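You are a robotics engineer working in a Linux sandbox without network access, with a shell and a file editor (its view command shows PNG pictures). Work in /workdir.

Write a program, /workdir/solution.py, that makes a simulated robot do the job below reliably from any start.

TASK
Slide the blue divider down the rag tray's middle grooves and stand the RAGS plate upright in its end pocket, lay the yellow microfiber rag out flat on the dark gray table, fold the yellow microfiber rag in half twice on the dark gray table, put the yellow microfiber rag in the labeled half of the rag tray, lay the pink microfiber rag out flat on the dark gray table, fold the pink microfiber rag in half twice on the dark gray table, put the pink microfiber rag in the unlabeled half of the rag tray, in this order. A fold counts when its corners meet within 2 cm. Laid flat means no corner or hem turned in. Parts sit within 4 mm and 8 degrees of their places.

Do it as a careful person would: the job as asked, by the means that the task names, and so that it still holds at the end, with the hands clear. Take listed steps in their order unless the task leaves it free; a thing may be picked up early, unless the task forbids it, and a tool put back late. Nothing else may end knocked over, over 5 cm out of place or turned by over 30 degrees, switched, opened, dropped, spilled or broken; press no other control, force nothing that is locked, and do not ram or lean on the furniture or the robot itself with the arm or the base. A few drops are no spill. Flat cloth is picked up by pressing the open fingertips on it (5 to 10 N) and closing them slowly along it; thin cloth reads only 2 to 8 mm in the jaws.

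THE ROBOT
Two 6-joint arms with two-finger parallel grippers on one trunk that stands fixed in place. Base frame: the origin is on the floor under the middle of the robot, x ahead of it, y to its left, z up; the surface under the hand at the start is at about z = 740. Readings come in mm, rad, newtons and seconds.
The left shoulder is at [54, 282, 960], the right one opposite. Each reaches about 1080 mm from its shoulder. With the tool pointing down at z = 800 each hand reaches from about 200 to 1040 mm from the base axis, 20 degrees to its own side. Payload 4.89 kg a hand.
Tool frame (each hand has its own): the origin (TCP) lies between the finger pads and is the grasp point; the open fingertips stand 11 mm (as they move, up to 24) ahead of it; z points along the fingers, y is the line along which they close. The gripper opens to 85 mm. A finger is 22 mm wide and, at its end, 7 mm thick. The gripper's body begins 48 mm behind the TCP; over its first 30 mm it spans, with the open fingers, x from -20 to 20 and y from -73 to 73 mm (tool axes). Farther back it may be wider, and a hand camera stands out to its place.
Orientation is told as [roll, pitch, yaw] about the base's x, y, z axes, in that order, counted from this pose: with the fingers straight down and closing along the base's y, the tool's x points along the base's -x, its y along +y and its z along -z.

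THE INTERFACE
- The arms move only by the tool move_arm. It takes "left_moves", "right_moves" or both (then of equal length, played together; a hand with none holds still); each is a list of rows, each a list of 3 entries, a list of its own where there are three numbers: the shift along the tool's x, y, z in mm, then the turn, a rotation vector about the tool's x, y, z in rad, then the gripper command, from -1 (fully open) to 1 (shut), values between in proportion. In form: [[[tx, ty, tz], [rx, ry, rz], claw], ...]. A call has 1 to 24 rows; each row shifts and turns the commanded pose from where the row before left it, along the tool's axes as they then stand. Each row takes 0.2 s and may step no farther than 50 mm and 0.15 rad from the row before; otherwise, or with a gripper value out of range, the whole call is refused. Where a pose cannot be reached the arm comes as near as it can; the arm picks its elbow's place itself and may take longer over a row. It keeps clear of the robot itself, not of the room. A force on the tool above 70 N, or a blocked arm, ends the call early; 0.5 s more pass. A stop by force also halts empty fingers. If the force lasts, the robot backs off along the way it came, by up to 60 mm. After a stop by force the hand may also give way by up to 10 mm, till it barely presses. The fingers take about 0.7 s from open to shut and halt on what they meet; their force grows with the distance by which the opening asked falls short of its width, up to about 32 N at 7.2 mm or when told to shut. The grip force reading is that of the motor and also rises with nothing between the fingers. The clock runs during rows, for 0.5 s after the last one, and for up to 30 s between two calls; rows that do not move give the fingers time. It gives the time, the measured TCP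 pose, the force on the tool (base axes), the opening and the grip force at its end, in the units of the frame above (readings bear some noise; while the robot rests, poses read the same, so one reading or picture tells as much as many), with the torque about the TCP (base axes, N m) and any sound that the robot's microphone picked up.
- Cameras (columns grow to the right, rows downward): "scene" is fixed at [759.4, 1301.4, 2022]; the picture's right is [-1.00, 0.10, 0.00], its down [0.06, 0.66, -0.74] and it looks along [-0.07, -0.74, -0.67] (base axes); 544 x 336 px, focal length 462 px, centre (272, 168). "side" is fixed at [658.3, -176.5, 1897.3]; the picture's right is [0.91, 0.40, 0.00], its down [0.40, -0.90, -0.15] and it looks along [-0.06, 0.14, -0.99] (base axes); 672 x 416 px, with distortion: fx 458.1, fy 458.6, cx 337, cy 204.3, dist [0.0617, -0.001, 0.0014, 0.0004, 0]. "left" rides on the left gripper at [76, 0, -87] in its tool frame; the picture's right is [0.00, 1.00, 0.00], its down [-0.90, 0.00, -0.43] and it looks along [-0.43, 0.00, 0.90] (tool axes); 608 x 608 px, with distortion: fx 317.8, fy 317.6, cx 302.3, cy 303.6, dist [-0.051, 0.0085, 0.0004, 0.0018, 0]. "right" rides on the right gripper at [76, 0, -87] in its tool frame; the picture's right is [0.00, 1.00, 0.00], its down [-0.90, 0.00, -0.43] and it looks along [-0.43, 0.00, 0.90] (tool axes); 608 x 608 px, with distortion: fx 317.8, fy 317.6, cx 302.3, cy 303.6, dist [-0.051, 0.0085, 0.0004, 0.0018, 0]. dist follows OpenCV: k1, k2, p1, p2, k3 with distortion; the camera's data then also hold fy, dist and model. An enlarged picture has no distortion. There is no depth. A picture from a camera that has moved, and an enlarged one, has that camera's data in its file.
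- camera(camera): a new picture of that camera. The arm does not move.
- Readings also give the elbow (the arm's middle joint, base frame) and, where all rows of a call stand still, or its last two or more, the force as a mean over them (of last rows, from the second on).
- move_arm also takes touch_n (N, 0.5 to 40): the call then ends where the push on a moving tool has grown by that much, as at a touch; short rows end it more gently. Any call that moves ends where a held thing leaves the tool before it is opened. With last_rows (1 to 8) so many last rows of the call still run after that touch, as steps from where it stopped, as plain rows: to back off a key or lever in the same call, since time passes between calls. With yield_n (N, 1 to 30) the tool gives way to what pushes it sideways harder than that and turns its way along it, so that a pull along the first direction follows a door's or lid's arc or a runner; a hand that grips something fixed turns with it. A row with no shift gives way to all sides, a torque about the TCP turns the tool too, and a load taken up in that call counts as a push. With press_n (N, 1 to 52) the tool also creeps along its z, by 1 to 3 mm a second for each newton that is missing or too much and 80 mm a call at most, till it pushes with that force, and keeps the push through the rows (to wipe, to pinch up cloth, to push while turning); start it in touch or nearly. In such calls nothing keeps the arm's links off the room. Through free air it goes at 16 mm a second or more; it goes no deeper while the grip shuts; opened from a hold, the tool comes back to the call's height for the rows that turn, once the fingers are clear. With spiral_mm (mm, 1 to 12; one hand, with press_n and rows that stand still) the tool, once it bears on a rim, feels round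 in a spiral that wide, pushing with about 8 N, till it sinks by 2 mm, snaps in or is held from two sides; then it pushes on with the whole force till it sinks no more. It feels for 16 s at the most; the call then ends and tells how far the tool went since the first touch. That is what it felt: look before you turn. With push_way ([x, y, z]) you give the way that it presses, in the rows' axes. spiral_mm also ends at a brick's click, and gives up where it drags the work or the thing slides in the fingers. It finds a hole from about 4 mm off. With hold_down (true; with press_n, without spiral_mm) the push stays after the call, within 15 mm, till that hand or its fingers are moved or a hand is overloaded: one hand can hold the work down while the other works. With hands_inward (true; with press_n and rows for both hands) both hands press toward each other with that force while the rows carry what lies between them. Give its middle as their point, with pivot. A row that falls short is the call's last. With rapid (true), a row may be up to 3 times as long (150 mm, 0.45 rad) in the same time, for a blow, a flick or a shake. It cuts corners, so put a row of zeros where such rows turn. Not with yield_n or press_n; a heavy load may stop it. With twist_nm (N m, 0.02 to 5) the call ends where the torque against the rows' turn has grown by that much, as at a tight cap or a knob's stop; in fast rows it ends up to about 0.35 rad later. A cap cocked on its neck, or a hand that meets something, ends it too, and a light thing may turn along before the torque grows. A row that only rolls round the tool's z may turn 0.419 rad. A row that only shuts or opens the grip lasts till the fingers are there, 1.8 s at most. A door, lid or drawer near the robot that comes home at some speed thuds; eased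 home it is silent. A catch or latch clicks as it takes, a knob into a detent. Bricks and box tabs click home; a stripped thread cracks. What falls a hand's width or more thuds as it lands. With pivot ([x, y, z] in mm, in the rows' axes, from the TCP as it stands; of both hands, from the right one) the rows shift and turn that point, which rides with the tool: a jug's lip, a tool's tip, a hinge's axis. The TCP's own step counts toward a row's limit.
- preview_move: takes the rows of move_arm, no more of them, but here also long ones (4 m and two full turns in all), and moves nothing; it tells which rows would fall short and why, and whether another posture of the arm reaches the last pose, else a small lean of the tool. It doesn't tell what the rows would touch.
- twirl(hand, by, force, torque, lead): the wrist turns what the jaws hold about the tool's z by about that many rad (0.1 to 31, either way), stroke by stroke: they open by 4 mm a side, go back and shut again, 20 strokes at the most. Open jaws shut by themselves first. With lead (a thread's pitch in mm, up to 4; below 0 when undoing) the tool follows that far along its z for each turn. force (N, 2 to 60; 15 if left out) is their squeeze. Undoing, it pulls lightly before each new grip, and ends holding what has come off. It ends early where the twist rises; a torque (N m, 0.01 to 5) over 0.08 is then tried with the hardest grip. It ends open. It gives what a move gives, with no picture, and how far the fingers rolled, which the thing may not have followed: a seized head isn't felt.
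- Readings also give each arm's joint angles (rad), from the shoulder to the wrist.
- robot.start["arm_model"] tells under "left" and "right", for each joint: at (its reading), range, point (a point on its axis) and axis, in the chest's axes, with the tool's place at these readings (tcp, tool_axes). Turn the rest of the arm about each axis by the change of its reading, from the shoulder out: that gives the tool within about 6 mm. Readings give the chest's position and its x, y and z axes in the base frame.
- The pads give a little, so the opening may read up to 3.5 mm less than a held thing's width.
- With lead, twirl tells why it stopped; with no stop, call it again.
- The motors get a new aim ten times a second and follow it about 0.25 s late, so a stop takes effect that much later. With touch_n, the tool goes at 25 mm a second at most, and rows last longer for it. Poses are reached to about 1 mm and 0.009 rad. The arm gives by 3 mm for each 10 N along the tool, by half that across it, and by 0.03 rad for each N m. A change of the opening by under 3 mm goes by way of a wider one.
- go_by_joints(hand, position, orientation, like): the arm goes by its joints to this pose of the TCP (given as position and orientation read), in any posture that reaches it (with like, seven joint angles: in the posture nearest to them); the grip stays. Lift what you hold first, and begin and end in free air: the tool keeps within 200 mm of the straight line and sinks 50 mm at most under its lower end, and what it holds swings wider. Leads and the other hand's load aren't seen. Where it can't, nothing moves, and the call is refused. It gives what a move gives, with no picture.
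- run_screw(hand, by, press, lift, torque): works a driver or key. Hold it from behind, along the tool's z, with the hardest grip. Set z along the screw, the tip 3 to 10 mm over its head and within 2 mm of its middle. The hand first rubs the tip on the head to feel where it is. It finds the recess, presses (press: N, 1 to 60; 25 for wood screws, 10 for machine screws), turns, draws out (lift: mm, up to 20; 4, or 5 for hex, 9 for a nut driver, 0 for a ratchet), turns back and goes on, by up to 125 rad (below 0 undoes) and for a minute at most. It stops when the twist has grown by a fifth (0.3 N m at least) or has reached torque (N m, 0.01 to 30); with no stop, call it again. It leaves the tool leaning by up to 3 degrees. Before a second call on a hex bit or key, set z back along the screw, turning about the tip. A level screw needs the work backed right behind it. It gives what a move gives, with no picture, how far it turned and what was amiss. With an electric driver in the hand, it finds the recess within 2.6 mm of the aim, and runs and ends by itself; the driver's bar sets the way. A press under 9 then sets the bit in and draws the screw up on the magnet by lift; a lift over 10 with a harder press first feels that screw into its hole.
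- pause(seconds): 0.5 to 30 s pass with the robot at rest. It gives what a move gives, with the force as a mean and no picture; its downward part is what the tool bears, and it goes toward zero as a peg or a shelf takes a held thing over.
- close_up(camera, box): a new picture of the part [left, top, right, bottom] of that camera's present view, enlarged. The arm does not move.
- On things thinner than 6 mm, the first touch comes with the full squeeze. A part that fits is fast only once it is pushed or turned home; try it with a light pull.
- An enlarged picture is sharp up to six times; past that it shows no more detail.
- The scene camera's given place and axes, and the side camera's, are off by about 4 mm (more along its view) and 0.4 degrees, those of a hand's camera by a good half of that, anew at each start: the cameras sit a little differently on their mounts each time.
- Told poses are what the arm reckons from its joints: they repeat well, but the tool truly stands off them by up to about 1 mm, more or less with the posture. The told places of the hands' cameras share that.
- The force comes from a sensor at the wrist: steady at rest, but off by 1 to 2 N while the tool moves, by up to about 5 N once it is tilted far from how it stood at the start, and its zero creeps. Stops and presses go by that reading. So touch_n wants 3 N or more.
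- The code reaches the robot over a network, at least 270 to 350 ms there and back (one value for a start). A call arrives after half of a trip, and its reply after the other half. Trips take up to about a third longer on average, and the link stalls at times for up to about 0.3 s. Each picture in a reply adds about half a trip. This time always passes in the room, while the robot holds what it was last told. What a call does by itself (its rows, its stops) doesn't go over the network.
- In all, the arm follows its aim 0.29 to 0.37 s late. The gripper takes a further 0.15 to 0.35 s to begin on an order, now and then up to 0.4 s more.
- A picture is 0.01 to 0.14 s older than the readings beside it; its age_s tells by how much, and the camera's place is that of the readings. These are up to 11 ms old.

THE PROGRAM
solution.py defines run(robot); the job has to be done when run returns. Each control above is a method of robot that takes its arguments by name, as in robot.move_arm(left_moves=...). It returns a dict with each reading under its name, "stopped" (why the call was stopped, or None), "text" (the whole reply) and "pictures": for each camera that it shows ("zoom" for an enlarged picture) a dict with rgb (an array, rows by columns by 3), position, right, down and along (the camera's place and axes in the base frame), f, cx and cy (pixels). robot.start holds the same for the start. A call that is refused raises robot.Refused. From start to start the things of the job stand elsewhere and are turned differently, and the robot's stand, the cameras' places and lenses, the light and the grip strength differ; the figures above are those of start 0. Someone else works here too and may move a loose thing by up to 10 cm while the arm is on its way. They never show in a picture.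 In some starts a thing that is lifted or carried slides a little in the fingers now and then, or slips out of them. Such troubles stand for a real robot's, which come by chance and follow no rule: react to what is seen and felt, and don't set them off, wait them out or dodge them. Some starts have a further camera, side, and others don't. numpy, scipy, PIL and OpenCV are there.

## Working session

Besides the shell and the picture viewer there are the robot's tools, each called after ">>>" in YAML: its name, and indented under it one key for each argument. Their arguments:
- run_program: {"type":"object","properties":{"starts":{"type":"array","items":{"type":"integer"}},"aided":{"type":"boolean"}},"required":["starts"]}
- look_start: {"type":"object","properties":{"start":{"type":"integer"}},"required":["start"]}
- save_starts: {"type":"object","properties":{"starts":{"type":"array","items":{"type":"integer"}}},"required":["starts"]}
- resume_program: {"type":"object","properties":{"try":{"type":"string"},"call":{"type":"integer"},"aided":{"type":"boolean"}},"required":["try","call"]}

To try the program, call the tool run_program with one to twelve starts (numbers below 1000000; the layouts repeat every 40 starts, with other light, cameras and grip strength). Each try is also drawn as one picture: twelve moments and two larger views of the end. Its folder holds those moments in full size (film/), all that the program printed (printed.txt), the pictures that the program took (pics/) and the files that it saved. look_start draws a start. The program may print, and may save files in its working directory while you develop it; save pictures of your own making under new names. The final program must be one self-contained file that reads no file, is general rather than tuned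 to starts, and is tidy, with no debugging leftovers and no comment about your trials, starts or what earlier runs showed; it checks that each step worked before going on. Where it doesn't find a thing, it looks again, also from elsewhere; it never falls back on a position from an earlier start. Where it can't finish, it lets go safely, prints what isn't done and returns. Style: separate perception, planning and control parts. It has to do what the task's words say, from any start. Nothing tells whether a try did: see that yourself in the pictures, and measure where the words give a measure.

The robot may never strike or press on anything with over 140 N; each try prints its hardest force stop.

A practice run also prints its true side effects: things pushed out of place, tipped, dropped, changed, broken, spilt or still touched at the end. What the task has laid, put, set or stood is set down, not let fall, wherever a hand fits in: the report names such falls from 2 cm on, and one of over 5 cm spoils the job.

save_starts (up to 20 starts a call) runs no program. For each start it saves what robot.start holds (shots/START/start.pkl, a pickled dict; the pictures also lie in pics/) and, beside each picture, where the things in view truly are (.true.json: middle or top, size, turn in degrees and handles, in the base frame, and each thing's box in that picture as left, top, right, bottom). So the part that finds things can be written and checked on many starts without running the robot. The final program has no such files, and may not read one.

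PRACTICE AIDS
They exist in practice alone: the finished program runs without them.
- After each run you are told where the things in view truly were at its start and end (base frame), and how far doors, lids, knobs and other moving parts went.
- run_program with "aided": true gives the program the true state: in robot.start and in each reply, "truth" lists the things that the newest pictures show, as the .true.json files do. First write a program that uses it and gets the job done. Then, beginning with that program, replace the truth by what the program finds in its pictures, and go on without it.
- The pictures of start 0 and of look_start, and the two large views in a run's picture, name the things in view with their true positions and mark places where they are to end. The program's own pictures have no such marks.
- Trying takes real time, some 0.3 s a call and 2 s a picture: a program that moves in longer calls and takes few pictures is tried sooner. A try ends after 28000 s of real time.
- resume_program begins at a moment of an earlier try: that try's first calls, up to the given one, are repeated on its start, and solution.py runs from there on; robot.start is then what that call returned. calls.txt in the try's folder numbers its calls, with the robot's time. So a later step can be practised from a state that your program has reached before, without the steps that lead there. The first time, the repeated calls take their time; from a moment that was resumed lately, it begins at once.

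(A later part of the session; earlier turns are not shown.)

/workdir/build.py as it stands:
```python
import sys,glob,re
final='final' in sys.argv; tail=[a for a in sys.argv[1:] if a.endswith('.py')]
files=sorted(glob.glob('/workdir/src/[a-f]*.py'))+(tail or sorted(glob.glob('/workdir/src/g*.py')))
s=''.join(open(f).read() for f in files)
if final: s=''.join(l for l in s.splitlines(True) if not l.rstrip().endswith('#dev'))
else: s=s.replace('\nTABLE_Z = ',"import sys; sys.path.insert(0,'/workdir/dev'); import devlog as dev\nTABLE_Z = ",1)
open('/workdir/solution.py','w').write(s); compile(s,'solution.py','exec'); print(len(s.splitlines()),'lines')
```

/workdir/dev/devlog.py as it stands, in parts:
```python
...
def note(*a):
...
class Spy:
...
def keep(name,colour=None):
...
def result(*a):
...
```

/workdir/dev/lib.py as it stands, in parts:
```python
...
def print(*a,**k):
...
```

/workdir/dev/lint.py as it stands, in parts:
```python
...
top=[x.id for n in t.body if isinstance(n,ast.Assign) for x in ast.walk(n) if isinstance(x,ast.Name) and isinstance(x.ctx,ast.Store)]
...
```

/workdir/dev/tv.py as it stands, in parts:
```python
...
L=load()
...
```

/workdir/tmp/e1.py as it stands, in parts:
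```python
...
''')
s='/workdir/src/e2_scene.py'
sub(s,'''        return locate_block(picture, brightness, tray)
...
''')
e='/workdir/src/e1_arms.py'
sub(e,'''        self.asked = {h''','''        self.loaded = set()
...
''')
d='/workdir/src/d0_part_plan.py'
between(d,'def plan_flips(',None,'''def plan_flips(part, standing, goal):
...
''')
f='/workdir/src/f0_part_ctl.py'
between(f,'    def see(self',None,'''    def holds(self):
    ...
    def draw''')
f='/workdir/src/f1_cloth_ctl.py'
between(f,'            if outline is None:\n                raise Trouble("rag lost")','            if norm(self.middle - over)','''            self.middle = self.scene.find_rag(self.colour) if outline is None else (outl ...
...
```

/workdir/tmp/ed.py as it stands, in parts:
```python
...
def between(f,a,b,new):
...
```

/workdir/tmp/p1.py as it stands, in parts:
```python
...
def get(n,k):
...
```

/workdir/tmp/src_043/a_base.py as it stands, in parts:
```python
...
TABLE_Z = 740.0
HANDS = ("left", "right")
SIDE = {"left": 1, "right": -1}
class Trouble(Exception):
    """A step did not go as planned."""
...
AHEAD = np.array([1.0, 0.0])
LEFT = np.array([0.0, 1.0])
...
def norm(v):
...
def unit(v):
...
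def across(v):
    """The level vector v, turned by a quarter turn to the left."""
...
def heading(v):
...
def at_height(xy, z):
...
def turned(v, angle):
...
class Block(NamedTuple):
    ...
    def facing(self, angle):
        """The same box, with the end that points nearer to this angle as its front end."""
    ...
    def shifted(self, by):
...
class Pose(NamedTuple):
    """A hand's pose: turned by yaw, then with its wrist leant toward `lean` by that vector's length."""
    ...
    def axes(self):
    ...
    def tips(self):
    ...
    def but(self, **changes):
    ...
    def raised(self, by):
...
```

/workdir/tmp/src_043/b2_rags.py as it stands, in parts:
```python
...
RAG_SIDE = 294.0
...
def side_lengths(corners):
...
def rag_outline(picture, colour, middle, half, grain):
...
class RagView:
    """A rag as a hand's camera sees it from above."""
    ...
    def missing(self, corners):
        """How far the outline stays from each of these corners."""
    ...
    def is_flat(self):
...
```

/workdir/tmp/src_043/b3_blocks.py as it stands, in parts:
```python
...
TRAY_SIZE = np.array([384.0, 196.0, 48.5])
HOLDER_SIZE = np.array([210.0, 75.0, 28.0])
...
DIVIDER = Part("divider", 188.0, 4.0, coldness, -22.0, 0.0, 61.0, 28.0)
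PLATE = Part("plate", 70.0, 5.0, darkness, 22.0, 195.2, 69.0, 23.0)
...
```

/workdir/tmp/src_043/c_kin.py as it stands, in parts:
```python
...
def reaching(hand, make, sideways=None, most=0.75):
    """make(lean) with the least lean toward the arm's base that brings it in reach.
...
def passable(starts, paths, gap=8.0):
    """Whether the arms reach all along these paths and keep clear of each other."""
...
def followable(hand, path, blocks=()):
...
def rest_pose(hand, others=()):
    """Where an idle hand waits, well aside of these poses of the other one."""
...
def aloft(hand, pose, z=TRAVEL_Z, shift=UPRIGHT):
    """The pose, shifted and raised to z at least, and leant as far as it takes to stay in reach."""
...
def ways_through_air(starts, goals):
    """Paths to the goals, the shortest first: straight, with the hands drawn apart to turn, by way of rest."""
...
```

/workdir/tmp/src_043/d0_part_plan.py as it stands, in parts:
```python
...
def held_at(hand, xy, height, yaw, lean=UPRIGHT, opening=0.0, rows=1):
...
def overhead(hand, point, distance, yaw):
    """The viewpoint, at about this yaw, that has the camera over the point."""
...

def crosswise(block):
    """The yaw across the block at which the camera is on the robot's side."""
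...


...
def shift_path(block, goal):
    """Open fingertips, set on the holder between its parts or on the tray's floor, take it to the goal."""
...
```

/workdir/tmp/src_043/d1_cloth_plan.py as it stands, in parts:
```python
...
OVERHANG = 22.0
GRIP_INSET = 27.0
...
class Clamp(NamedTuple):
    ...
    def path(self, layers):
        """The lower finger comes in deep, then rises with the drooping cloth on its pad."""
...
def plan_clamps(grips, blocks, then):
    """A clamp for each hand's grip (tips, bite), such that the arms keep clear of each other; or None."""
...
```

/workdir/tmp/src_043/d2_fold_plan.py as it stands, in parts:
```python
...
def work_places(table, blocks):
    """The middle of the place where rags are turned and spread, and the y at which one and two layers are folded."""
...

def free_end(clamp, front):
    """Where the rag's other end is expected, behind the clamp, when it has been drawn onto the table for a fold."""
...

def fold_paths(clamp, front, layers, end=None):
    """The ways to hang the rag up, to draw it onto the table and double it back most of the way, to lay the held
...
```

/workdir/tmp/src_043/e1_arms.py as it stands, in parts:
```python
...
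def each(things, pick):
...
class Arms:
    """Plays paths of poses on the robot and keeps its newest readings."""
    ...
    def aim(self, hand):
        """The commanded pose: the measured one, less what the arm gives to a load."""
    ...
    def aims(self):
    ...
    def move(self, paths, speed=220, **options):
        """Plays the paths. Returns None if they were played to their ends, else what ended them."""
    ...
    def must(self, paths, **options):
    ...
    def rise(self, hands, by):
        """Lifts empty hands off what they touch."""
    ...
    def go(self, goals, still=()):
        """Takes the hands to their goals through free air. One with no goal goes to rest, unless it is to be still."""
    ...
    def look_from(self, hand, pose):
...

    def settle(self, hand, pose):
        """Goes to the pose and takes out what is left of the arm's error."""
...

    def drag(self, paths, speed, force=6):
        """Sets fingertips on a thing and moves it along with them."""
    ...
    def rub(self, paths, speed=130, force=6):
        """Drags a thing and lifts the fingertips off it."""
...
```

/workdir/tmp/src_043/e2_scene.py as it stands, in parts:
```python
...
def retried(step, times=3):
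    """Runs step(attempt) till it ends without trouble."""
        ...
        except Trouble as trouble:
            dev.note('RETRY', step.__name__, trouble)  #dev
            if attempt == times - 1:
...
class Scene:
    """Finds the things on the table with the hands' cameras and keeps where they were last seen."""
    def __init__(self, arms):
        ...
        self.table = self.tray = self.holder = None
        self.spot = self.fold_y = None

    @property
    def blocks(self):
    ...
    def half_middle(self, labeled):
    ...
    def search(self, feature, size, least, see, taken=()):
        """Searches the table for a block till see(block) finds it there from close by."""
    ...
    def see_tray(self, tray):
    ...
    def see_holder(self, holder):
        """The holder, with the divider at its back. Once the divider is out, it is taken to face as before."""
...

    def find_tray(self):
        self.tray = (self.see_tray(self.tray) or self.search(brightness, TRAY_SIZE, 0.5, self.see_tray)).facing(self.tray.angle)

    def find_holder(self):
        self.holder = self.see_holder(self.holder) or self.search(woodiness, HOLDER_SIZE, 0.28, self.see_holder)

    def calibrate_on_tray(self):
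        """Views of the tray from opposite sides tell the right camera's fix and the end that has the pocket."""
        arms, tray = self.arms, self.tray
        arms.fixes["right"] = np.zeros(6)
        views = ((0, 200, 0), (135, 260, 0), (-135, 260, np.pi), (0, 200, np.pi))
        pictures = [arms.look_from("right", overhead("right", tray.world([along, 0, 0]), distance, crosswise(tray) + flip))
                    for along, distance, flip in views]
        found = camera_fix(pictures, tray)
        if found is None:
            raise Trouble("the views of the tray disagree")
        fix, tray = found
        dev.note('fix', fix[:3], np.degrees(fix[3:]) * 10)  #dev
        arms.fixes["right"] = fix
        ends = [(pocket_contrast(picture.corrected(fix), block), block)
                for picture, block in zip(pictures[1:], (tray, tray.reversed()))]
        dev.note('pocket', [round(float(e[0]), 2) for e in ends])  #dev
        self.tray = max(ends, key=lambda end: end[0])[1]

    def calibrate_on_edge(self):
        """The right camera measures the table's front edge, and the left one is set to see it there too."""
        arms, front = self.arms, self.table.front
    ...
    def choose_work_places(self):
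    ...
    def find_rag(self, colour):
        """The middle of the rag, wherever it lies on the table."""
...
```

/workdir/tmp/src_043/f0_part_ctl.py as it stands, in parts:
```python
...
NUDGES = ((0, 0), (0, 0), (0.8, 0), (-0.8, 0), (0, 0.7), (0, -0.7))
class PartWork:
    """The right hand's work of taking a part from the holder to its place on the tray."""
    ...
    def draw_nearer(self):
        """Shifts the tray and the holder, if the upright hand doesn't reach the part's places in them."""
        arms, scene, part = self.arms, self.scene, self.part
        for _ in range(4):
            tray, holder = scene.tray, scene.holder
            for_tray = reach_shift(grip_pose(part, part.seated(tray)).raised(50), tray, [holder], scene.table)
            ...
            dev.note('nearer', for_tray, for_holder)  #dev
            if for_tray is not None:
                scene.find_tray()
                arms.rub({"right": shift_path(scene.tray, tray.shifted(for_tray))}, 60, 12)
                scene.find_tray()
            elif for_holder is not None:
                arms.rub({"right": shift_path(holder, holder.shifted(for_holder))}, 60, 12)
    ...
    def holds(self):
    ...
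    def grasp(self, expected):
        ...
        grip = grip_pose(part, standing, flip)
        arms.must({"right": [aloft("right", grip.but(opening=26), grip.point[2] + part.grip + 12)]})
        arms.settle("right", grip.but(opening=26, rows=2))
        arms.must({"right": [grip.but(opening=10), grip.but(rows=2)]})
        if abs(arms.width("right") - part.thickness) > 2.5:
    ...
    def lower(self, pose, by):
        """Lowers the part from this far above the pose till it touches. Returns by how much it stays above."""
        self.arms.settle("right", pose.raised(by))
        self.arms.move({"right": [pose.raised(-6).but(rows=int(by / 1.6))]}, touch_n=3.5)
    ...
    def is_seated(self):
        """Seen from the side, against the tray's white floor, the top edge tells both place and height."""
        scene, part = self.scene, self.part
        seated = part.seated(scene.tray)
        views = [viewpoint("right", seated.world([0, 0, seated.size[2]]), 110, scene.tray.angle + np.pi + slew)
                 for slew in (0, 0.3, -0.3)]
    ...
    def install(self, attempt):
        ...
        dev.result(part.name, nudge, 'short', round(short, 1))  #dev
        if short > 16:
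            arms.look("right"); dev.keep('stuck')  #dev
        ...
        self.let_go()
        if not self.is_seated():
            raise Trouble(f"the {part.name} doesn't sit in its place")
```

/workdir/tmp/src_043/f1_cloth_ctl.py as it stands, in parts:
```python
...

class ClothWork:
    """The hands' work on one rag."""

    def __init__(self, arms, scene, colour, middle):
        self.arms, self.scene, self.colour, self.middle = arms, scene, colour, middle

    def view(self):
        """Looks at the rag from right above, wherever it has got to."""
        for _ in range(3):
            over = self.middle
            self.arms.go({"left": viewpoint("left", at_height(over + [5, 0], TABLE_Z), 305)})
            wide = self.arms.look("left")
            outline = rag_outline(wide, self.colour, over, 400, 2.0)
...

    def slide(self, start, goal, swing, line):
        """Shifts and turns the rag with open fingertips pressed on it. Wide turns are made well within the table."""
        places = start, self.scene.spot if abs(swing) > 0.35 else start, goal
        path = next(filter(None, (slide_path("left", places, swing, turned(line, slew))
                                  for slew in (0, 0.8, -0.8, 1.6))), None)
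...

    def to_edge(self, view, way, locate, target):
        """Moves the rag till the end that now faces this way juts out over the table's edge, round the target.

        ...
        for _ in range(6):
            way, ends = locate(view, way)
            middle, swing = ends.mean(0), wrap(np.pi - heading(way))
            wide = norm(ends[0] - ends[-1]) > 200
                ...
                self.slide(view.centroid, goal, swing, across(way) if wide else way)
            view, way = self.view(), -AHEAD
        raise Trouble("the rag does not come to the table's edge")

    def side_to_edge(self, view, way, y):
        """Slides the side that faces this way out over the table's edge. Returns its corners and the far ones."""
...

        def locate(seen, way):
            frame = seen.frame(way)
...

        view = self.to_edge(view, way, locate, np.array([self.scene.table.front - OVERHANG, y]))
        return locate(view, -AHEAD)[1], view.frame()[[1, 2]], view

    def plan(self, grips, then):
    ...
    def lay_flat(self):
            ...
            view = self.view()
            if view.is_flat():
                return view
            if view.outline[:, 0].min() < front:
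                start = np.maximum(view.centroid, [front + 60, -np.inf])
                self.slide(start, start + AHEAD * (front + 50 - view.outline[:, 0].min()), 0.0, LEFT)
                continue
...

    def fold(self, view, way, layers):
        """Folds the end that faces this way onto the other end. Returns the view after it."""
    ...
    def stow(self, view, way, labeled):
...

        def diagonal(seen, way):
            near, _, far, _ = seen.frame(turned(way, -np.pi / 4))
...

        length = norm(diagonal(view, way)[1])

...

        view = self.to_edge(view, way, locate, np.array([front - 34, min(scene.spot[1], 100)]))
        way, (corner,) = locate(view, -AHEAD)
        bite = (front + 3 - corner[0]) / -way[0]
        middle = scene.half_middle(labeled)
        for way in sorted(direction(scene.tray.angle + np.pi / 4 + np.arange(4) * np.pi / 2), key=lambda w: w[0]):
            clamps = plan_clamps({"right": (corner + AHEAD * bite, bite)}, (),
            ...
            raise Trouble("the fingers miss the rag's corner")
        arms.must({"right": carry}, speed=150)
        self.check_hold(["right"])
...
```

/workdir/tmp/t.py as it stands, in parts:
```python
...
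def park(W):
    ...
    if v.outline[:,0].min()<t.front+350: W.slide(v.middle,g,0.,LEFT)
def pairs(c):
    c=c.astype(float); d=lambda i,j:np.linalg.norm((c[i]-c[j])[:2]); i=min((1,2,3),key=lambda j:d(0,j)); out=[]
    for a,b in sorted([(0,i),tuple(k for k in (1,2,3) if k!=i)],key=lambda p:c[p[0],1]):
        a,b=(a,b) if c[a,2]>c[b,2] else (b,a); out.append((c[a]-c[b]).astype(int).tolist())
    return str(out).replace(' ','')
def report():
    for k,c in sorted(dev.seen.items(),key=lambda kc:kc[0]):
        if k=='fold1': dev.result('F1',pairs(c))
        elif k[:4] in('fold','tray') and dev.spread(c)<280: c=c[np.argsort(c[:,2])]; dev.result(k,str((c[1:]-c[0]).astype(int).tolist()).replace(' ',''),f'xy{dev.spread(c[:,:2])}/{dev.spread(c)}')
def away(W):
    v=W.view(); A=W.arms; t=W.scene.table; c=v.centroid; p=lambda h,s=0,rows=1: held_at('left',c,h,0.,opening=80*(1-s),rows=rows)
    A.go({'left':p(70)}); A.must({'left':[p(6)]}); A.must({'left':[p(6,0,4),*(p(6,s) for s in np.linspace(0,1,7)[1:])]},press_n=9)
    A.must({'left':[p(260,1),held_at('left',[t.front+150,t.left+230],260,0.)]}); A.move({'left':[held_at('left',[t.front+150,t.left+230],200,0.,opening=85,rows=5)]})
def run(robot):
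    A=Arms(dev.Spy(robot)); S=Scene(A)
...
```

```bash
cd /workdir; cat > tmp/e.py <<'E'
import sys; sys.path.insert(0,'tmp'); from ed import *
f='src/e1_arms.py'
between(f,'    def settle(','    def drag(','')
f='src/f0_part_ctl.py'
sub(f,'''        arms.must({"right": [aloft("right", grip.but(opening=26), grip.point[2] + part.grip + 12)]})
        arms.settle("right", grip.but(opening=26, rows=2))
''','''        arms.must({"right": [aloft("right", grip.but(opening=26), grip.point[2] + part.grip + 12)]})
        arms.must({"right": [grip.but(opening=26, rows=2)]})
''')
sub(f,'self.arms.settle("right", pose.raised(by))','self.arms.must({"right": [pose.raised(by)]})')
sub(f,'if short > 16:','if short > 12:')
between(f,'            if for_tray is not None:','            else:\n                return','''            if for_tray is not None:
                scene.drag("tray", for_tray)
            elif for_holder is not None:
                scene.drag("holder", for_holder)
''')
sub(f,'        arms, scene, part = self.arms, self.scene, self.part\n        for _ in range(4):\n            tray, holder','        scene, part = self.scene, self.part\n        for _ in range(4):\n            tray, holder')
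sub(f,'''        if not self.is_seated():
            raise Trouble(f"the {part.name} doesn't sit in its place")
''','''        if not self.is_seated():
            raise Trouble(f"the {part.name} doesn't sit in its place")

    def fit(self):
        try:
            retried(self.install, len(NUDGES))
        finally:
            if self.holds():
                self.stand_in_tray()
''')
f='src/e2_scene.py'
sub(f,'''        self.spot = self.fold_y = None
''','''        self.spot = self.fold_y = None
        self.dragged = {"holder": np.zeros(2), "tray": np.zeros(2)}
''')
between(f,'    def find_tray(','    def calibrate_on_tray','''    def find_tray(self):
        tray = self.see_tray(self.tray) or self.search(brightness, TRAY_SIZE, 0.5, self.see_tray)
        self.tray = tray.facing(self.tray.angle)
        return self.tray

    def find_holder(self):
        self.holder = self.see_holder(self.holder) or self.search(woodiness, HOLDER_SIZE, 0.28, self.see_holder)
        return self.holder

    def drag(self, name, by):
        """Drags the tray or the holder over the table and keeps count of how far it has come."""
        find = self.find_tray if name == "tray" else self.find_holder
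        block = find()
        self.arms.rub({"right": shift_path(block, block.shifted(by))}, 60, 12)
        self.dragged[name] = self.dragged[name] + find().middle - block.middle

    def put_back(self, _attempt):
        """Takes what has been drawn nearer back to where it stood."""
        for name in self.dragged:
            if norm(self.dragged[name]) > 25:
                self.drag(name, -self.dragged[name])
                dev.result('back', name, self.dragged[name])  #dev
            if norm(self.dragged[name]) > 25:
                raise Trouble(f"the {name} is not back in its place")

''')
f='src/b2_rags.py'
s=open(f).read()
s+='''
    def is_folded(self, layers):
        """Whether the outline is that of so many layers which lie on each other."""
        frame = self.frame()
        excess = np.sort(side_lengths(frame)) - RAG_SIDE / np.array([2, 2, layers / 2, layers / 2])
        dev.note('folded?', side_lengths(frame), self.missing(frame), round(self.area * layers / RAG_SIDE ** 2, 3))  #dev
        return abs(excess).max() < 18 and self.missing(frame).max() < 18 and self.area * layers > 0.92 * RAG_SIDE ** 2


def corner_rise(picture, colour, corner, along, outward):
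    """How far a side's end seems to jut out, in a slanting view from within the rag: about as far as it stands up."""
    outline = rag_outline(picture, colour, corner + along * 40, 75, 0.5)
    if outline is None:
        return 0.0
    run, out = (outline - corner) @ along, (outline - corner) @ outward
    straight, end = (out > -25) & (abs(run - 65) < 28), (out > -25) & (run < 37)
    if min(straight.sum(), end.sum()) < 20:
        return 0.0
    return (out - np.polyval(np.polyfit(run[straight], out[straight], 1), run))[end].max()
'''
open(f,'w').write(s)
f='src/d0_part_plan.py'
sub(f,'def crosswise(','''def slanting_view(hand, point, way):
    """The open hand that looks at the point along this level way, at a low angle."""
    def pose(more):
        lean = more - way * 0.7
        return Pose(point - Pose(None, heading(way), lean).axes[:, 2] * 150, heading(way), lean)

    return reaching(hand, pose)


def crosswise(''')
f='src/f1_cloth_ctl.py'
between(f,'class ClothWork:','    def view(','''class ClothWork:
    """The hands' work on one rag.

    `layers` is how it was last seen to lie (0: anyhow), `way` is where its end or corner faces that is to be taken
    next, and `loose` is the hand on whose side the corners of that end lie open."""

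    def __init__(self, arms, scene, colour):
        self.arms, self.scene, self.colour = arms, scene, colour
        self.middle = scene.find_rag(colour)
        self.layers, self.way, self.loose = 0, -AHEAD, None

''')
sub(f,'    def to_edge(self, view, way, locate, target):\n        """Moves the rag till the end that now faces this way juts','''    def park(self, _attempt):
        """Slides the rag to the back of the table, unless it leaves room to work on the other where it is."""
        table = self.scene.table
        for _ in range(2):
            view = self.view()
            outline = view.outline - view.centroid
            if view.outline[:, 0].min() > table.front + 350:
                return
            swing = min(np.linspace(-1.2, 1.2, 9), key=lambda a: max(np.ptp(turned(outline, a)[:, 0]), 215) + 10 * abs(a))
            goal = np.array([table.back - 15 - turned(outline, swing)[:, 0].max(),
                             max(view.centroid[1], self.scene.holder.outline[:, 1].max() + 150)])
            self.slide(view.centroid, goal, swing, LEFT, view.centroid)

    def to_edge(self, view, locate, target):
        """Moves the rag till the end that is to be taken next juts''')
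sub(f,'''    def slide(self, start, goal, swing, line):
        """Shifts and turns the rag with open fingertips pressed on it. Wide turns are made well within the table."""
        places = start, self.scene.spot if abs(swing) > 0.35 else start, goal
''','''    def slide(self, start, goal, swing, line, pivot=None):
        """Shifts and turns the rag with open fingertips pressed on it. Wide turns are made well within the table."""
        if pivot is None:
            pivot = self.scene.spot if abs(swing) > 0.35 else start
        places = start, pivot, goal
''')
sub(f,'way, ends = locate(view, way)\n','way, ends = locate(view, self.way)\n')
sub(f,'view, way = self.view(), -AHEAD\n','self.way = -AHEAD\n            view = self.view()\n')
between(f,'    def side_to_edge(','        def locate(','''    def side_to_edge(self, view, target):
        """Slides the side that is to be taken next out over the table's edge. Returns its corners and the far ones."""
        lengths = side_lengths(view.frame(self.way))[[0, 2], None]

''')
sub(f,'''        view = self.to_edge(view, way, locate, np.array([self.scene.table.front - OVERHANG, y]))
        return locate(view, -AHEAD)[1], view.frame()[[1, 2]], view
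''','''        view = self.to_edge(view, locate, target)
        return locate(view, -AHEAD)[1], view.frame()[[1, 2]]
''')
sub(f,'''            if view.is_flat():
                return view
''','''            if view.is_flat():
                self.layers, self.way, self.loose = 1, -AHEAD, None
                dev.flat(self)  #dev
                return view
''')
between(f,'    def fold(self','        def diagonal(','''    def fold(self, view, attempt):
        """Folds the end that is to be taken next onto the other end. Returns the view after it."""
        arms, front, layers = self.arms, self.scene.table.front, self.layers
        near, far = self.side_to_edge(view, np.array([front - OVERHANG - 3 * attempt, self.scene.fold_y[layers]]))
        insets = fold_insets(self.loose)
        clamps = self.plan(fold_grips(near, far, front, insets), lambda hand, clamp: fold_paths(clamp, front, layers))
        if not self.clamp(clamps, layers):
            raise Trouble("the fingers miss the rag's end")
        self.layers = 0
        paths = each(clamps, lambda c: fold_paths(c, front, layers))
        arms.must(each(paths, lambda p: p[0]))
        arms.must(each(paths, lambda p: p[1]), speed=160)
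        self.check_hold(clamps)
        corners = {h: self.free_corner(h, free_end(c, front) + LEFT * SIDE[h] * insets[h]) for h, c in clamps.items()}
        dev.result('free', *[corners[h] - free_end(c, front) - LEFT * SIDE[h] * insets[h] for h, c in clamps.items()])  #dev
        ends = fold_ends(clamps, corners, self.loose)
        paths = {h: fold_paths(c, front, layers, ends[h]) for h, c in clamps.items()}
        arms.must(each(paths, lambda p: p[2]), speed=100)
        arms.move(each(paths, lambda p: p[3]), speed=150)
        self.middle = (corners["left"] + corners["right"]) / 2 + AHEAD * RAG_SIDE / 4
        view = self.view()
        dev.folded(self, layers)  #dev
        if not view.is_folded(2 * layers):
            raise Trouble("the rag's corners don't meet")
        self.layers = 2 * layers
        if layers == 1:
            self.choose_end(view)
        else:
            self.way = unit(LEFT * SIDE[self.loose] - AHEAD)
        return view

    def choose_end(self, view):
        """Of the rag folded once, takes the end whose corners lie flatter: they come out on top."""
        frame, rises = view.frame(), {}
        for hand, corner, far in (("left", frame[0], frame[1]), ("right", frame[3], frame[2])):
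            along = unit(far - corner)
            outward = -SIDE[hand] * across(along)
            pose = slanting_view(hand, at_height(corner + along * 35, TABLE_Z), outward)
            if followable(hand, [pose], self.scene.blocks):
                rises[hand] = corner_rise(self.arms.look_from(hand, pose), self.colour, corner, along, outward)
                dev.keep('rise_' + self.colour[0].upper(), self.colour)  #dev
        dev.result('rise', *[round(float(r), 1) for r in rises.values()])  #dev
        self.loose = min(HANDS, key=lambda hand: rises.get(hand, 5.0))
        self.way = -LEFT * SIDE[self.loose]

    def stow(self, view, labeled, attempt):
        """Takes the folded rag by its loose corners and lays it in this half of the tray."""
        arms, scene, front = self.arms, self.scene, self.scene.table.front

''')
sub(f,'length = norm(diagonal(view, way)[1])','length = norm(diagonal(view, self.way)[1])')
sub(f,'''view = self.to_edge(view, way, locate, np.array([front - 34, min(scene.spot[1], 100)]))''','''view = self.to_edge(view, locate, np.array([front - 34 - 3 * attempt, min(scene.spot[1], 100)]))''')
sub(f,'''        middle = scene.half_middle(labeled)
''','''        scene.find_tray()
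        middle = scene.half_middle(labeled)
''')
between(f,'        arms.must({"right": carry}',None,'''        self.layers = 0
        arms.must({"right": carry}, speed=150)
        self.check_hold(["right"])
        arms.must({"right": lay}, speed=90)
        arms.move({"right": leave})

    def check_stowed(self, labeled):
        arms, tray, middle = self.arms, self.scene.tray, self.scene.half_middle(labeled)
        picture = arms.look_from("right", overhead("right", at_height(middle, TABLE_Z), 240, crosswise(tray)))
        view = RagView(picture, self.colour, middle, 200)
        reach = abs(turned(view.outline - middle, -tray.angle)).max()
        dev.keep('tray_' + self.colour[0].upper(), self.colour); dev.stowed(self, reach, turned(view.centroid - middle, -tray.angle))  #dev
        if reach > 102 or not view.is_folded(4):
            raise Trouble("the rag doesn't lie folded in its half of the tray")

    def set_down(self):
        """Lays on the table what cloth the hands may still hold."""
        arms, (x, y) = self.arms, self.scene.spot
        held = {h: pose for h, pose in arms.aims().items() if pose.opening < 1 and self.holds([h])}
        if held:
            y -= np.mean([pose.tips[1] for pose in held.values()])
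            paths = {h: [held_at(h, xy, height, pose.yaw) for xy, height in (
                (pose.tips[:2], 310), ([x - 60, pose.tips[1] + y], 310), ([x + 60, pose.tips[1] + y], 15))]
                for h, pose in held.items()}
            for _ in range(2):
                if not arms.move(paths, speed=150):
                    break
            arms.move({h: [arms.aim(h).but(opening=30, rows=3)] for h in held})
            arms.rise(held, 80)

    def put_away(self, labeled):
        """Flattens, folds and stows the rag. After trouble it goes on from the way in which the rag then lies."""
        def go_on(attempt):
            try:
                view = self.view() if self.layers > 1 else None
                if view is None or not view.is_folded(self.layers):
                    view = self.lay_flat()
                while self.layers < 4:
                    view = self.fold(view, attempt % 3)
                self.stow(view, labeled, attempt % 3)
            finally:
                self.set_down()

        retried(go_on, 4)
        self.check_stowed(labeled)
''')
f='src/d2_fold_plan.py'
sub(f,'def free_end(','''def fold_insets(loose):
    """How far from the rag's sides each hand clamps it: clear of open corners, which a finger would turn in."""
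    return {h: 33.0 if loose in (None, h) else 2 * GRIP_INSET - 33.0 for h in HANDS}


def fold_grips(near, far, front, insets):
    """For each hand, where it clamps the near end and how far that is from the hem. Corners come right one first."""
    width, grips = norm(far[1] - far[0]), {}
    for hand, share in (("left", 1 - insets["left"] / width), ("right", insets["right"] / width)):
        hem, goal = (right + (left - right) * share for right, left in (near, far))
        along = unit(goal - hem)
        bite = (front + 3 - hem[0]) / along[0]
        grips[hand] = hem + along * bite, bite
    return grips


def fold_ends(clamps, corners, loose):
    """Where the clamps let go, so that the held end comes to lie on the free end with these corners."""
    hem, insets = unit(corners["left"] - corners["right"]), fold_insets(loose)
    middle = (corners["left"] + corners["right"]) / 2 + hem * (insets["right"] - insets["left"]) / 2
    if loose:
        middle = middle + hem * SIDE[loose] * 2.5 - across(hem) * 5.5
    half = norm(clamps["left"].tips - clamps["right"].tips) / 2
    return {h: middle + hem * SIDE[h] * half - across(hem) * clamp.bite for h, clamp in clamps.items()}


def free_end(''')
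open('src/g_job.py','w').write('''

# ---------------------------------------------------------------- the job

def prepare_for_rags(arms, scene):
    scene.choose_work_places()
    retried(ClothWork(arms, scene, "pink").park)


def run(robot):
    robot = dev.Spy(robot)  #dev
    arms = Arms(robot)
    scene = Scene(arms)
    todo = [
        ("find the tray and the holder", lambda: retried(scene.survey)),
        ("slide the divider down the tray's grooves", PartWork(arms, scene, DIVIDER).fit),
        ("stand the plate in the tray's pocket", PartWork(arms, scene, PLATE).fit),
        ("put back what was drawn nearer", lambda: retried(scene.put_back)),
        ("make room on the table", lambda: prepare_for_rags(arms, scene)),
        ("flatten, fold and stow the yellow rag", lambda: ClothWork(arms, scene, "yellow").put_away(labeled=True)),
        ("flatten, fold and stow the pink rag", lambda: ClothWork(arms, scene, "pink").put_away(labeled=False)),
    ]
    try:
        while todo:
            todo[0][1]()
            todo.pop(0)
        print("The job is done.")
    except (Trouble, robot.Refused) as trouble:
        dev.result('TROUBLE', trouble); dev.note('TROUBLE', trouble)  #dev
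        print(f"Stopped: {trouble}.\\nNot done: " + "; ".join(name for name, _ in todo) + ".")
    try:
        retried(lambda _: arms.go({}), 2)
    except (Trouble, robot.Refused) as trouble:
        print(f"The hands are not back at rest: {trouble}.")
    dev.result('end', arms.reading['clock'])  #dev
''')
s=open('dev/devlog.py').read()
s+='''
def pairs(c):
    c=c.astype(float); d=lambda i,j:np.linalg.norm((c[i]-c[j])[:2]); i=min((1,2,3),key=lambda j:d(0,j)); out=[]
    for a,b in sorted([(0,i),tuple(k for k in (1,2,3) if k!=i)],key=lambda p:c[p[0],1]):
        a,b=(a,b) if c[a,2]>c[b,2] else (b,a); out.append((c[a]-c[b]).astype(int).tolist())
    return str(out).replace(' ','')
def stack(c):
    c=c[np.argsort(c[:,2])]; return str((c[1:]-c[0]).astype(int).tolist()).replace(' ','')+f' xy{spread(c[:,:2])}/{spread(c)}'
def has(W): return f'{W.colour} microfiber rag' in truth
def flat(W): result(W.colour[0].upper(),'flat',(corners(W.colour)[:,2]-740).astype(int) if has(W) else '',int(W.arms.reading['clock']))
def folded(W,layers):
    if has(W): result(f'F{layers}',(pairs if layers==1 else stack)(corners(W.colour)),W.loose or '')
def stowed(W,reach,off): result('TRAY',stack(corners(W.colour)).split()[-1] if has(W) else '',int(reach),off.round())
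'''
open('dev/devlog.py','w').write(s)
sub('src/e2_scene.py',"dev.note('RETRY', step.__name__, trouble)  #dev","dev.note('RETRY', step.__name__, trouble); dev.result('RETRY', step.__name__, trouble)  #dev")
E
python3 tmp/e.py && python3 build.py && python3 dev/lint.py; cat dev/lint.py | head -30; cat tmp/p1.py
```

```text
1916 lines
undefined {}
unused ['pixel']
attrs set()
import ast,builtins,sys,re
src=open('/workdir/solution.py').read(); t=ast.parse(src)
bound=set(dir(builtins)); used={}; attrs=set(); defs={}
for n in ast.walk(t):
    if isinstance(n,ast.Name): (used.setdefault(n.id,n.lineno) if isinstance(n.ctx,ast.Load) else bound.add(n.id))
    elif isinstance(n,(ast.FunctionDef,ast.ClassDef)): bound.add(n.name); defs[n.name]=n.lineno
    elif isinstance(n,ast.arg): bound.add(n.arg)
    elif isinstance(n,ast.alias): bound.add((n.asname or n.name).split('.')[0])
    elif isinstance(n,ast.ExceptHandler) and n.name: bound.add(n.name)
    elif isinstance(n,ast.Attribute): attrs.add(n.attr)
print('undefined',{k:v for k,v in used.items() if k not in bound})
top=[x.id for n in t.body if isinstance(n,ast.Assign) for x in ast.walk(n) if isinstance(x,ast.Name) and isinstance(x.ctx,ast.Store)]
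print('unused',[k for k in [*defs,*top] if k not in used and k not in attrs and not k.startswith('__') and k!='run'])
stored={n.attr for n in ast.walk(t) if isinstance(n,ast.Attribute) and isinstance(n.ctx,ast.Store)}|set(defs)|{n.target.id for n in ast.walk(t) if isinstance(n,ast.AnnAssign)}
print('attrs',{(n.attr,n.lineno) for n in ast.walk(t) if isinstance(n,ast.Attribute) and isinstance(n.value,ast.Name) and n.value.id in('self','arms','scene','part') and n.attr not in stored and n.attr[0]!='_'})
import sys; sys.path.insert(0,'/workdir/dev'); from tv import *
import time
np.set_printoptions(precision=2,suppress=True,linewidth=200)
NS=(0,1,2,3,4,6,7,8,9,10,12,13)
def get(n,k):
    p,t=pickle.load(open(glob.glob(f'/workdir/runs/028_start{n}/*_{k}.pkl')[0],'rb')); return L.Picture(p)
def truth(n): return {t['name']:t for t in pickle.load(open(f'/workdir/shots/{n}/truth.pkl','rb'))}
if __name__=='__main__':
  for n in NS:
    T=truth(n); P=get(n,'wide_right'); t=time.time()
    tray,s=L.search_block(P,L.brightness,L.TRAY_SIZE,[720,-380],[330,360]); hol,s2=L.search_block(P,L.warmth,L.HOLDER_SIZE,[800,-80],[280,360]); t=time.time()-t
    hc=(np.array(T['tray divider']['centre'])+T['label plate']['centre'])[:2]/2
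    d=lambda a,b:round((np.degrees(a)-b+90)%180-90,1)
    pics=[get(n,k) for k in('tray0','tray1','pocket','tray_high')]
    t0=L.measure_block(pics[3],L.brightness,tray)
    fix,t1,mis=L.camera_fix(pics,t0)
    a=np.radians(T['rag tray']['yaw'])
    print(n,round(s,2),tray.middle-T['rag tray']['centre'][:2],d(tray.angle,T['rag tray']['yaw']+90),'|',round(s2,2),hol.middle-hc,d(hol.angle,T['tray divider']['yaw']),round(t,1),'|',L.turned(t1.middle-T['rag tray']['centre'][:2],-a),d(t1.angle,T['rag tray']['yaw']+90),fix[:3],np.degrees(fix[3:]),round(mis,2))
def gets(n,ks): return [get(n,k) for k in ks if glob.glob(f'/workdir/runs/028_start{n}/*_{k}.pkl')]
```

```bash
cd /workdir; cat dev/tv.py | head -20; cat > tmp/q2.py <<'E'
from p3 import *
import time
for n in range(20):
    table,tray,holder=scene(n); t=time.time(); blocks=[tray,holder,table.wall]; F=table.front
    try:
        spot,fy=L.work_places(table,blocks)
        out=[]
        for layers,loose in ((1,None),(2,'left'),(2,'right')):
            y=fy[layers]; w=147/layers; near=np.array([[F-22,y-w],[F-22,y+w]]); far=near+[294,0]
            c=L.plan_clamps(L.fold_grips(near,far,F,L.fold_insets(loose)),blocks,lambda h,c:L.fold_paths(c,table.front,layers)); out+=[c and str([np.round(k[3:],2).tolist() for k in c.values()]).replace(' ','').replace('0.','.')]
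        for h in L.HANDS:
            p=L.slanting_view(h,np.array([F+43,fy[1]-L.SIDE[h]*147,740]),-L.SIDE[h]*L.LEFT); out.append(L.followable(h,[p],blocks) and L.passable({k:L.rest_pose(k) for k in L.HANDS},next(L.ways_through_air({k:L.rest_pose(k) for k in L.HANDS},{k:p if k==h else L.rest_pose(k,[p]) for k in L.HANDS}))))
        print(n,int(F),int(spot[1]),[int(v) for v in fy.values()],*out,round(time.time()-t,1))
    except L.Trouble as e: print(n,e)
E
cd tmp; python3 q2.py
```

```text
import sys,glob,pickle,types,numpy as np,cv2
sys.path.insert(0,'/workdir'); sys.path.insert(0,'/workdir/dev')
from mont import mont
def load():
    g={}; s=''.join(open(f).read() for f in sorted(glob.glob('/workdir/src/[a-f]*.py')))
    import devlog; g['dev']=devlog; exec(compile(s,'src','exec'),g); return types.SimpleNamespace(**g)
L=load()
def topview(f,half=215,grain=1.0,colour='yellow',marks=True):
    pic,tr=pickle.load(open(f,'rb'))[:2]; t=tr[f'{colour} microfiber rag']; oc=np.array(t['own_corners'])
    P=L.Picture(pic); T=L.TopView(P,np.array(t['centre'][:2]),half,grain=grain); im=T.rgb[...,::-1].copy()
    if marks:
        for k,c in enumerate(oc):
            p=T.pixel(P.on_level(P.pixels(c),742)).astype(int); cv2.circle(im,tuple(map(int,p)),7,(0,0,255),1); cv2.putText(im,f'{int(c[2]-740)}',tuple(map(int,p+[8,-8])),0,.4,(255,255,255),1)
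    return im
if __name__=='__main__':
    fs=sys.argv[2:]; mont([topview(f) for f in fs],int(sys.argv[1]),'/workdir/v/a.png',.9,[f.split('runs/')[-1][:-4] for f in fs])
0 400 110 [110, 30] [[.0,.5,-.2],[.0,.7,-.2]] [[.1,.65,-.2],[-.1,.65,-.2]] [[.1,.65,-.2],[-.1,.65,-.2]] True True 9.0
1 400 30 [10, 10] [[.0,.65,-.2],[.0,.7,-.2]] [[.1,.65,-.2],[-.1,.65,-.2]] [[.1,.65,-.2],[-.1,.65,-.2]] True True 5.5
2 400 30 [10, 10] [[.0,.65,-.2],[.0,.7,-.2]] [[.1,.65,-.2],[-.1,.65,-.2]] [[.1,.65,-.2],[-.1,.65,-.2]] True True 5.9
3 500 10 [10, 10] [[.0,.7,-.2],[.0,.7,-.2]] [[.1,.7,-.2],[-.1,.7,-.2]] [[.1,.7,-.2],[-.1,.7,-.2]] True True 6.7
4 450 210 [190, 130] [[.0,.5,-.2],[.0,.7,-.2]] [[.1,.65,-.2],[-.1,.7,-.2]] [[.1,.65,-.2],[-.1,.7,-.2]] True True 8.5
5 400 50 [10, 10] [[.0,.65,-.2],[.0,.7,-.2]] [[.1,.65,-.2],[-.1,.65,-.2]] [[.1,.65,-.2],[-.1,.65,-.2]] True True 8.2
6 550 210 [190, 130] [[.0,.7,-.2],[.0,.7,.1]] [[.1,.7,-.2],[-.1,.7,.0]] [[.1,.7,-.2],[-.1,.7,.1]] True True 17.1
7 350 10 [10, 30] [[.0,.7,-.2],[.0,.7,-.2]] [[.1,.65,-.2],[-.1,.7,-.2]] [[.1,.65,-.2],[-.1,.7,-.2]] True True 7.6
8 500 270 [250, 170] [[.0,.65,-.2],[.0,.7,.1]] [[.1,.7,-.2],[-.1,.7,-.1]] [[.1,.7,-.2],[-.1,.7,.0]] True True 16.8
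9 350 150 [150, 70] [[-.3,.5,-.2],[.0,.7,-.2]] [[.1,.65,-.2],[-.1,.7,-.2]] [[.1,.65,-.2],[-.1,.7,-.2]] True True 17.0
10 550 10 [10, 10] [[.0,.7,-.2],[.0,.7,-.2]] [[.1,.7,-.2],[-.1,.7,-.2]] [[.1,.7,-.2],[-.1,.7,-.2]] True True 7.6
11 350 330 [10, 30] [[.0,.7,-.2],[.0,.7,-.2]] [[.1,.65,-.2],[-.1,.7,-.2]] [[.1,.65,-.2],[-.1,.7,-.2]] True True 22.3
12 400 50 [10, 10] [[.0,.65,-.2],[.0,.7,-.2]] [[.1,.65,-.2],[-.1,.65,-.2]] [[.1,.65,-.2],[-.1,.65,-.2]] True True 9.7
13 500 130 [130, 50] [[.0,.7,-.2],[.0,.7,-.2]] [[.1,.7,-.2],[-.1,.7,-.2]] [[.1,.7,-.2],[-.1,.7,-.2]] True True 5.5
14 400 150 [130, 70] [[.0,.45,-.2],[.0,.7,-.2]] [[.1,.65,-.2],[-.1,.65,-.2]] [[.1,.65,-.2],[-.1,.7,-.2]] True True 13.8
15 450 30 [30, 10] [[.0,.65,-.2],[.0,.7,-.2]] [[.1,.65,-.2],[-.1,.65,-.2]] [[.1,.65,-.2],[-.1,.65,-.2]] True True 7.6
16 450 90 [90, 10] [[.0,.65,-.2],[.0,.7,-.2]] [[.1,.65,-.2],[-.1,.65,-.2]] [[.1,.65,-.2],[-.1,.65,-.2]] True True 8.3
17 500 150 [50, 10] [[.0,.7,-.2],[.0,.7,-.2]] [[.1,.7,-.2],[-.1,.7,-.2]] [[.1,.7,-.2],[-.1,.7,-.2]] True True 8.8
18 450 350 [50, 10] [[.0,.65,-.2],[.0,.7,-.2]] [[.1,.65,-.2],[-.1,.65,-.2]] [[.1,.65,-.2],[-.1,.65,-.2]] True True 12.2
19 400 270 [10, 10] [[.0,.65,-.2],[.0,.7,-.2]] [[.1,.65,-.2],[-.1,.65,-.2]] [[.1,.65,-.2],[-.1,.65,-.2]] True True 9.9
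```

```bash
cd /workdir; python3 build.py; : > tmp/results.txt
```

```text
1916 lines
```

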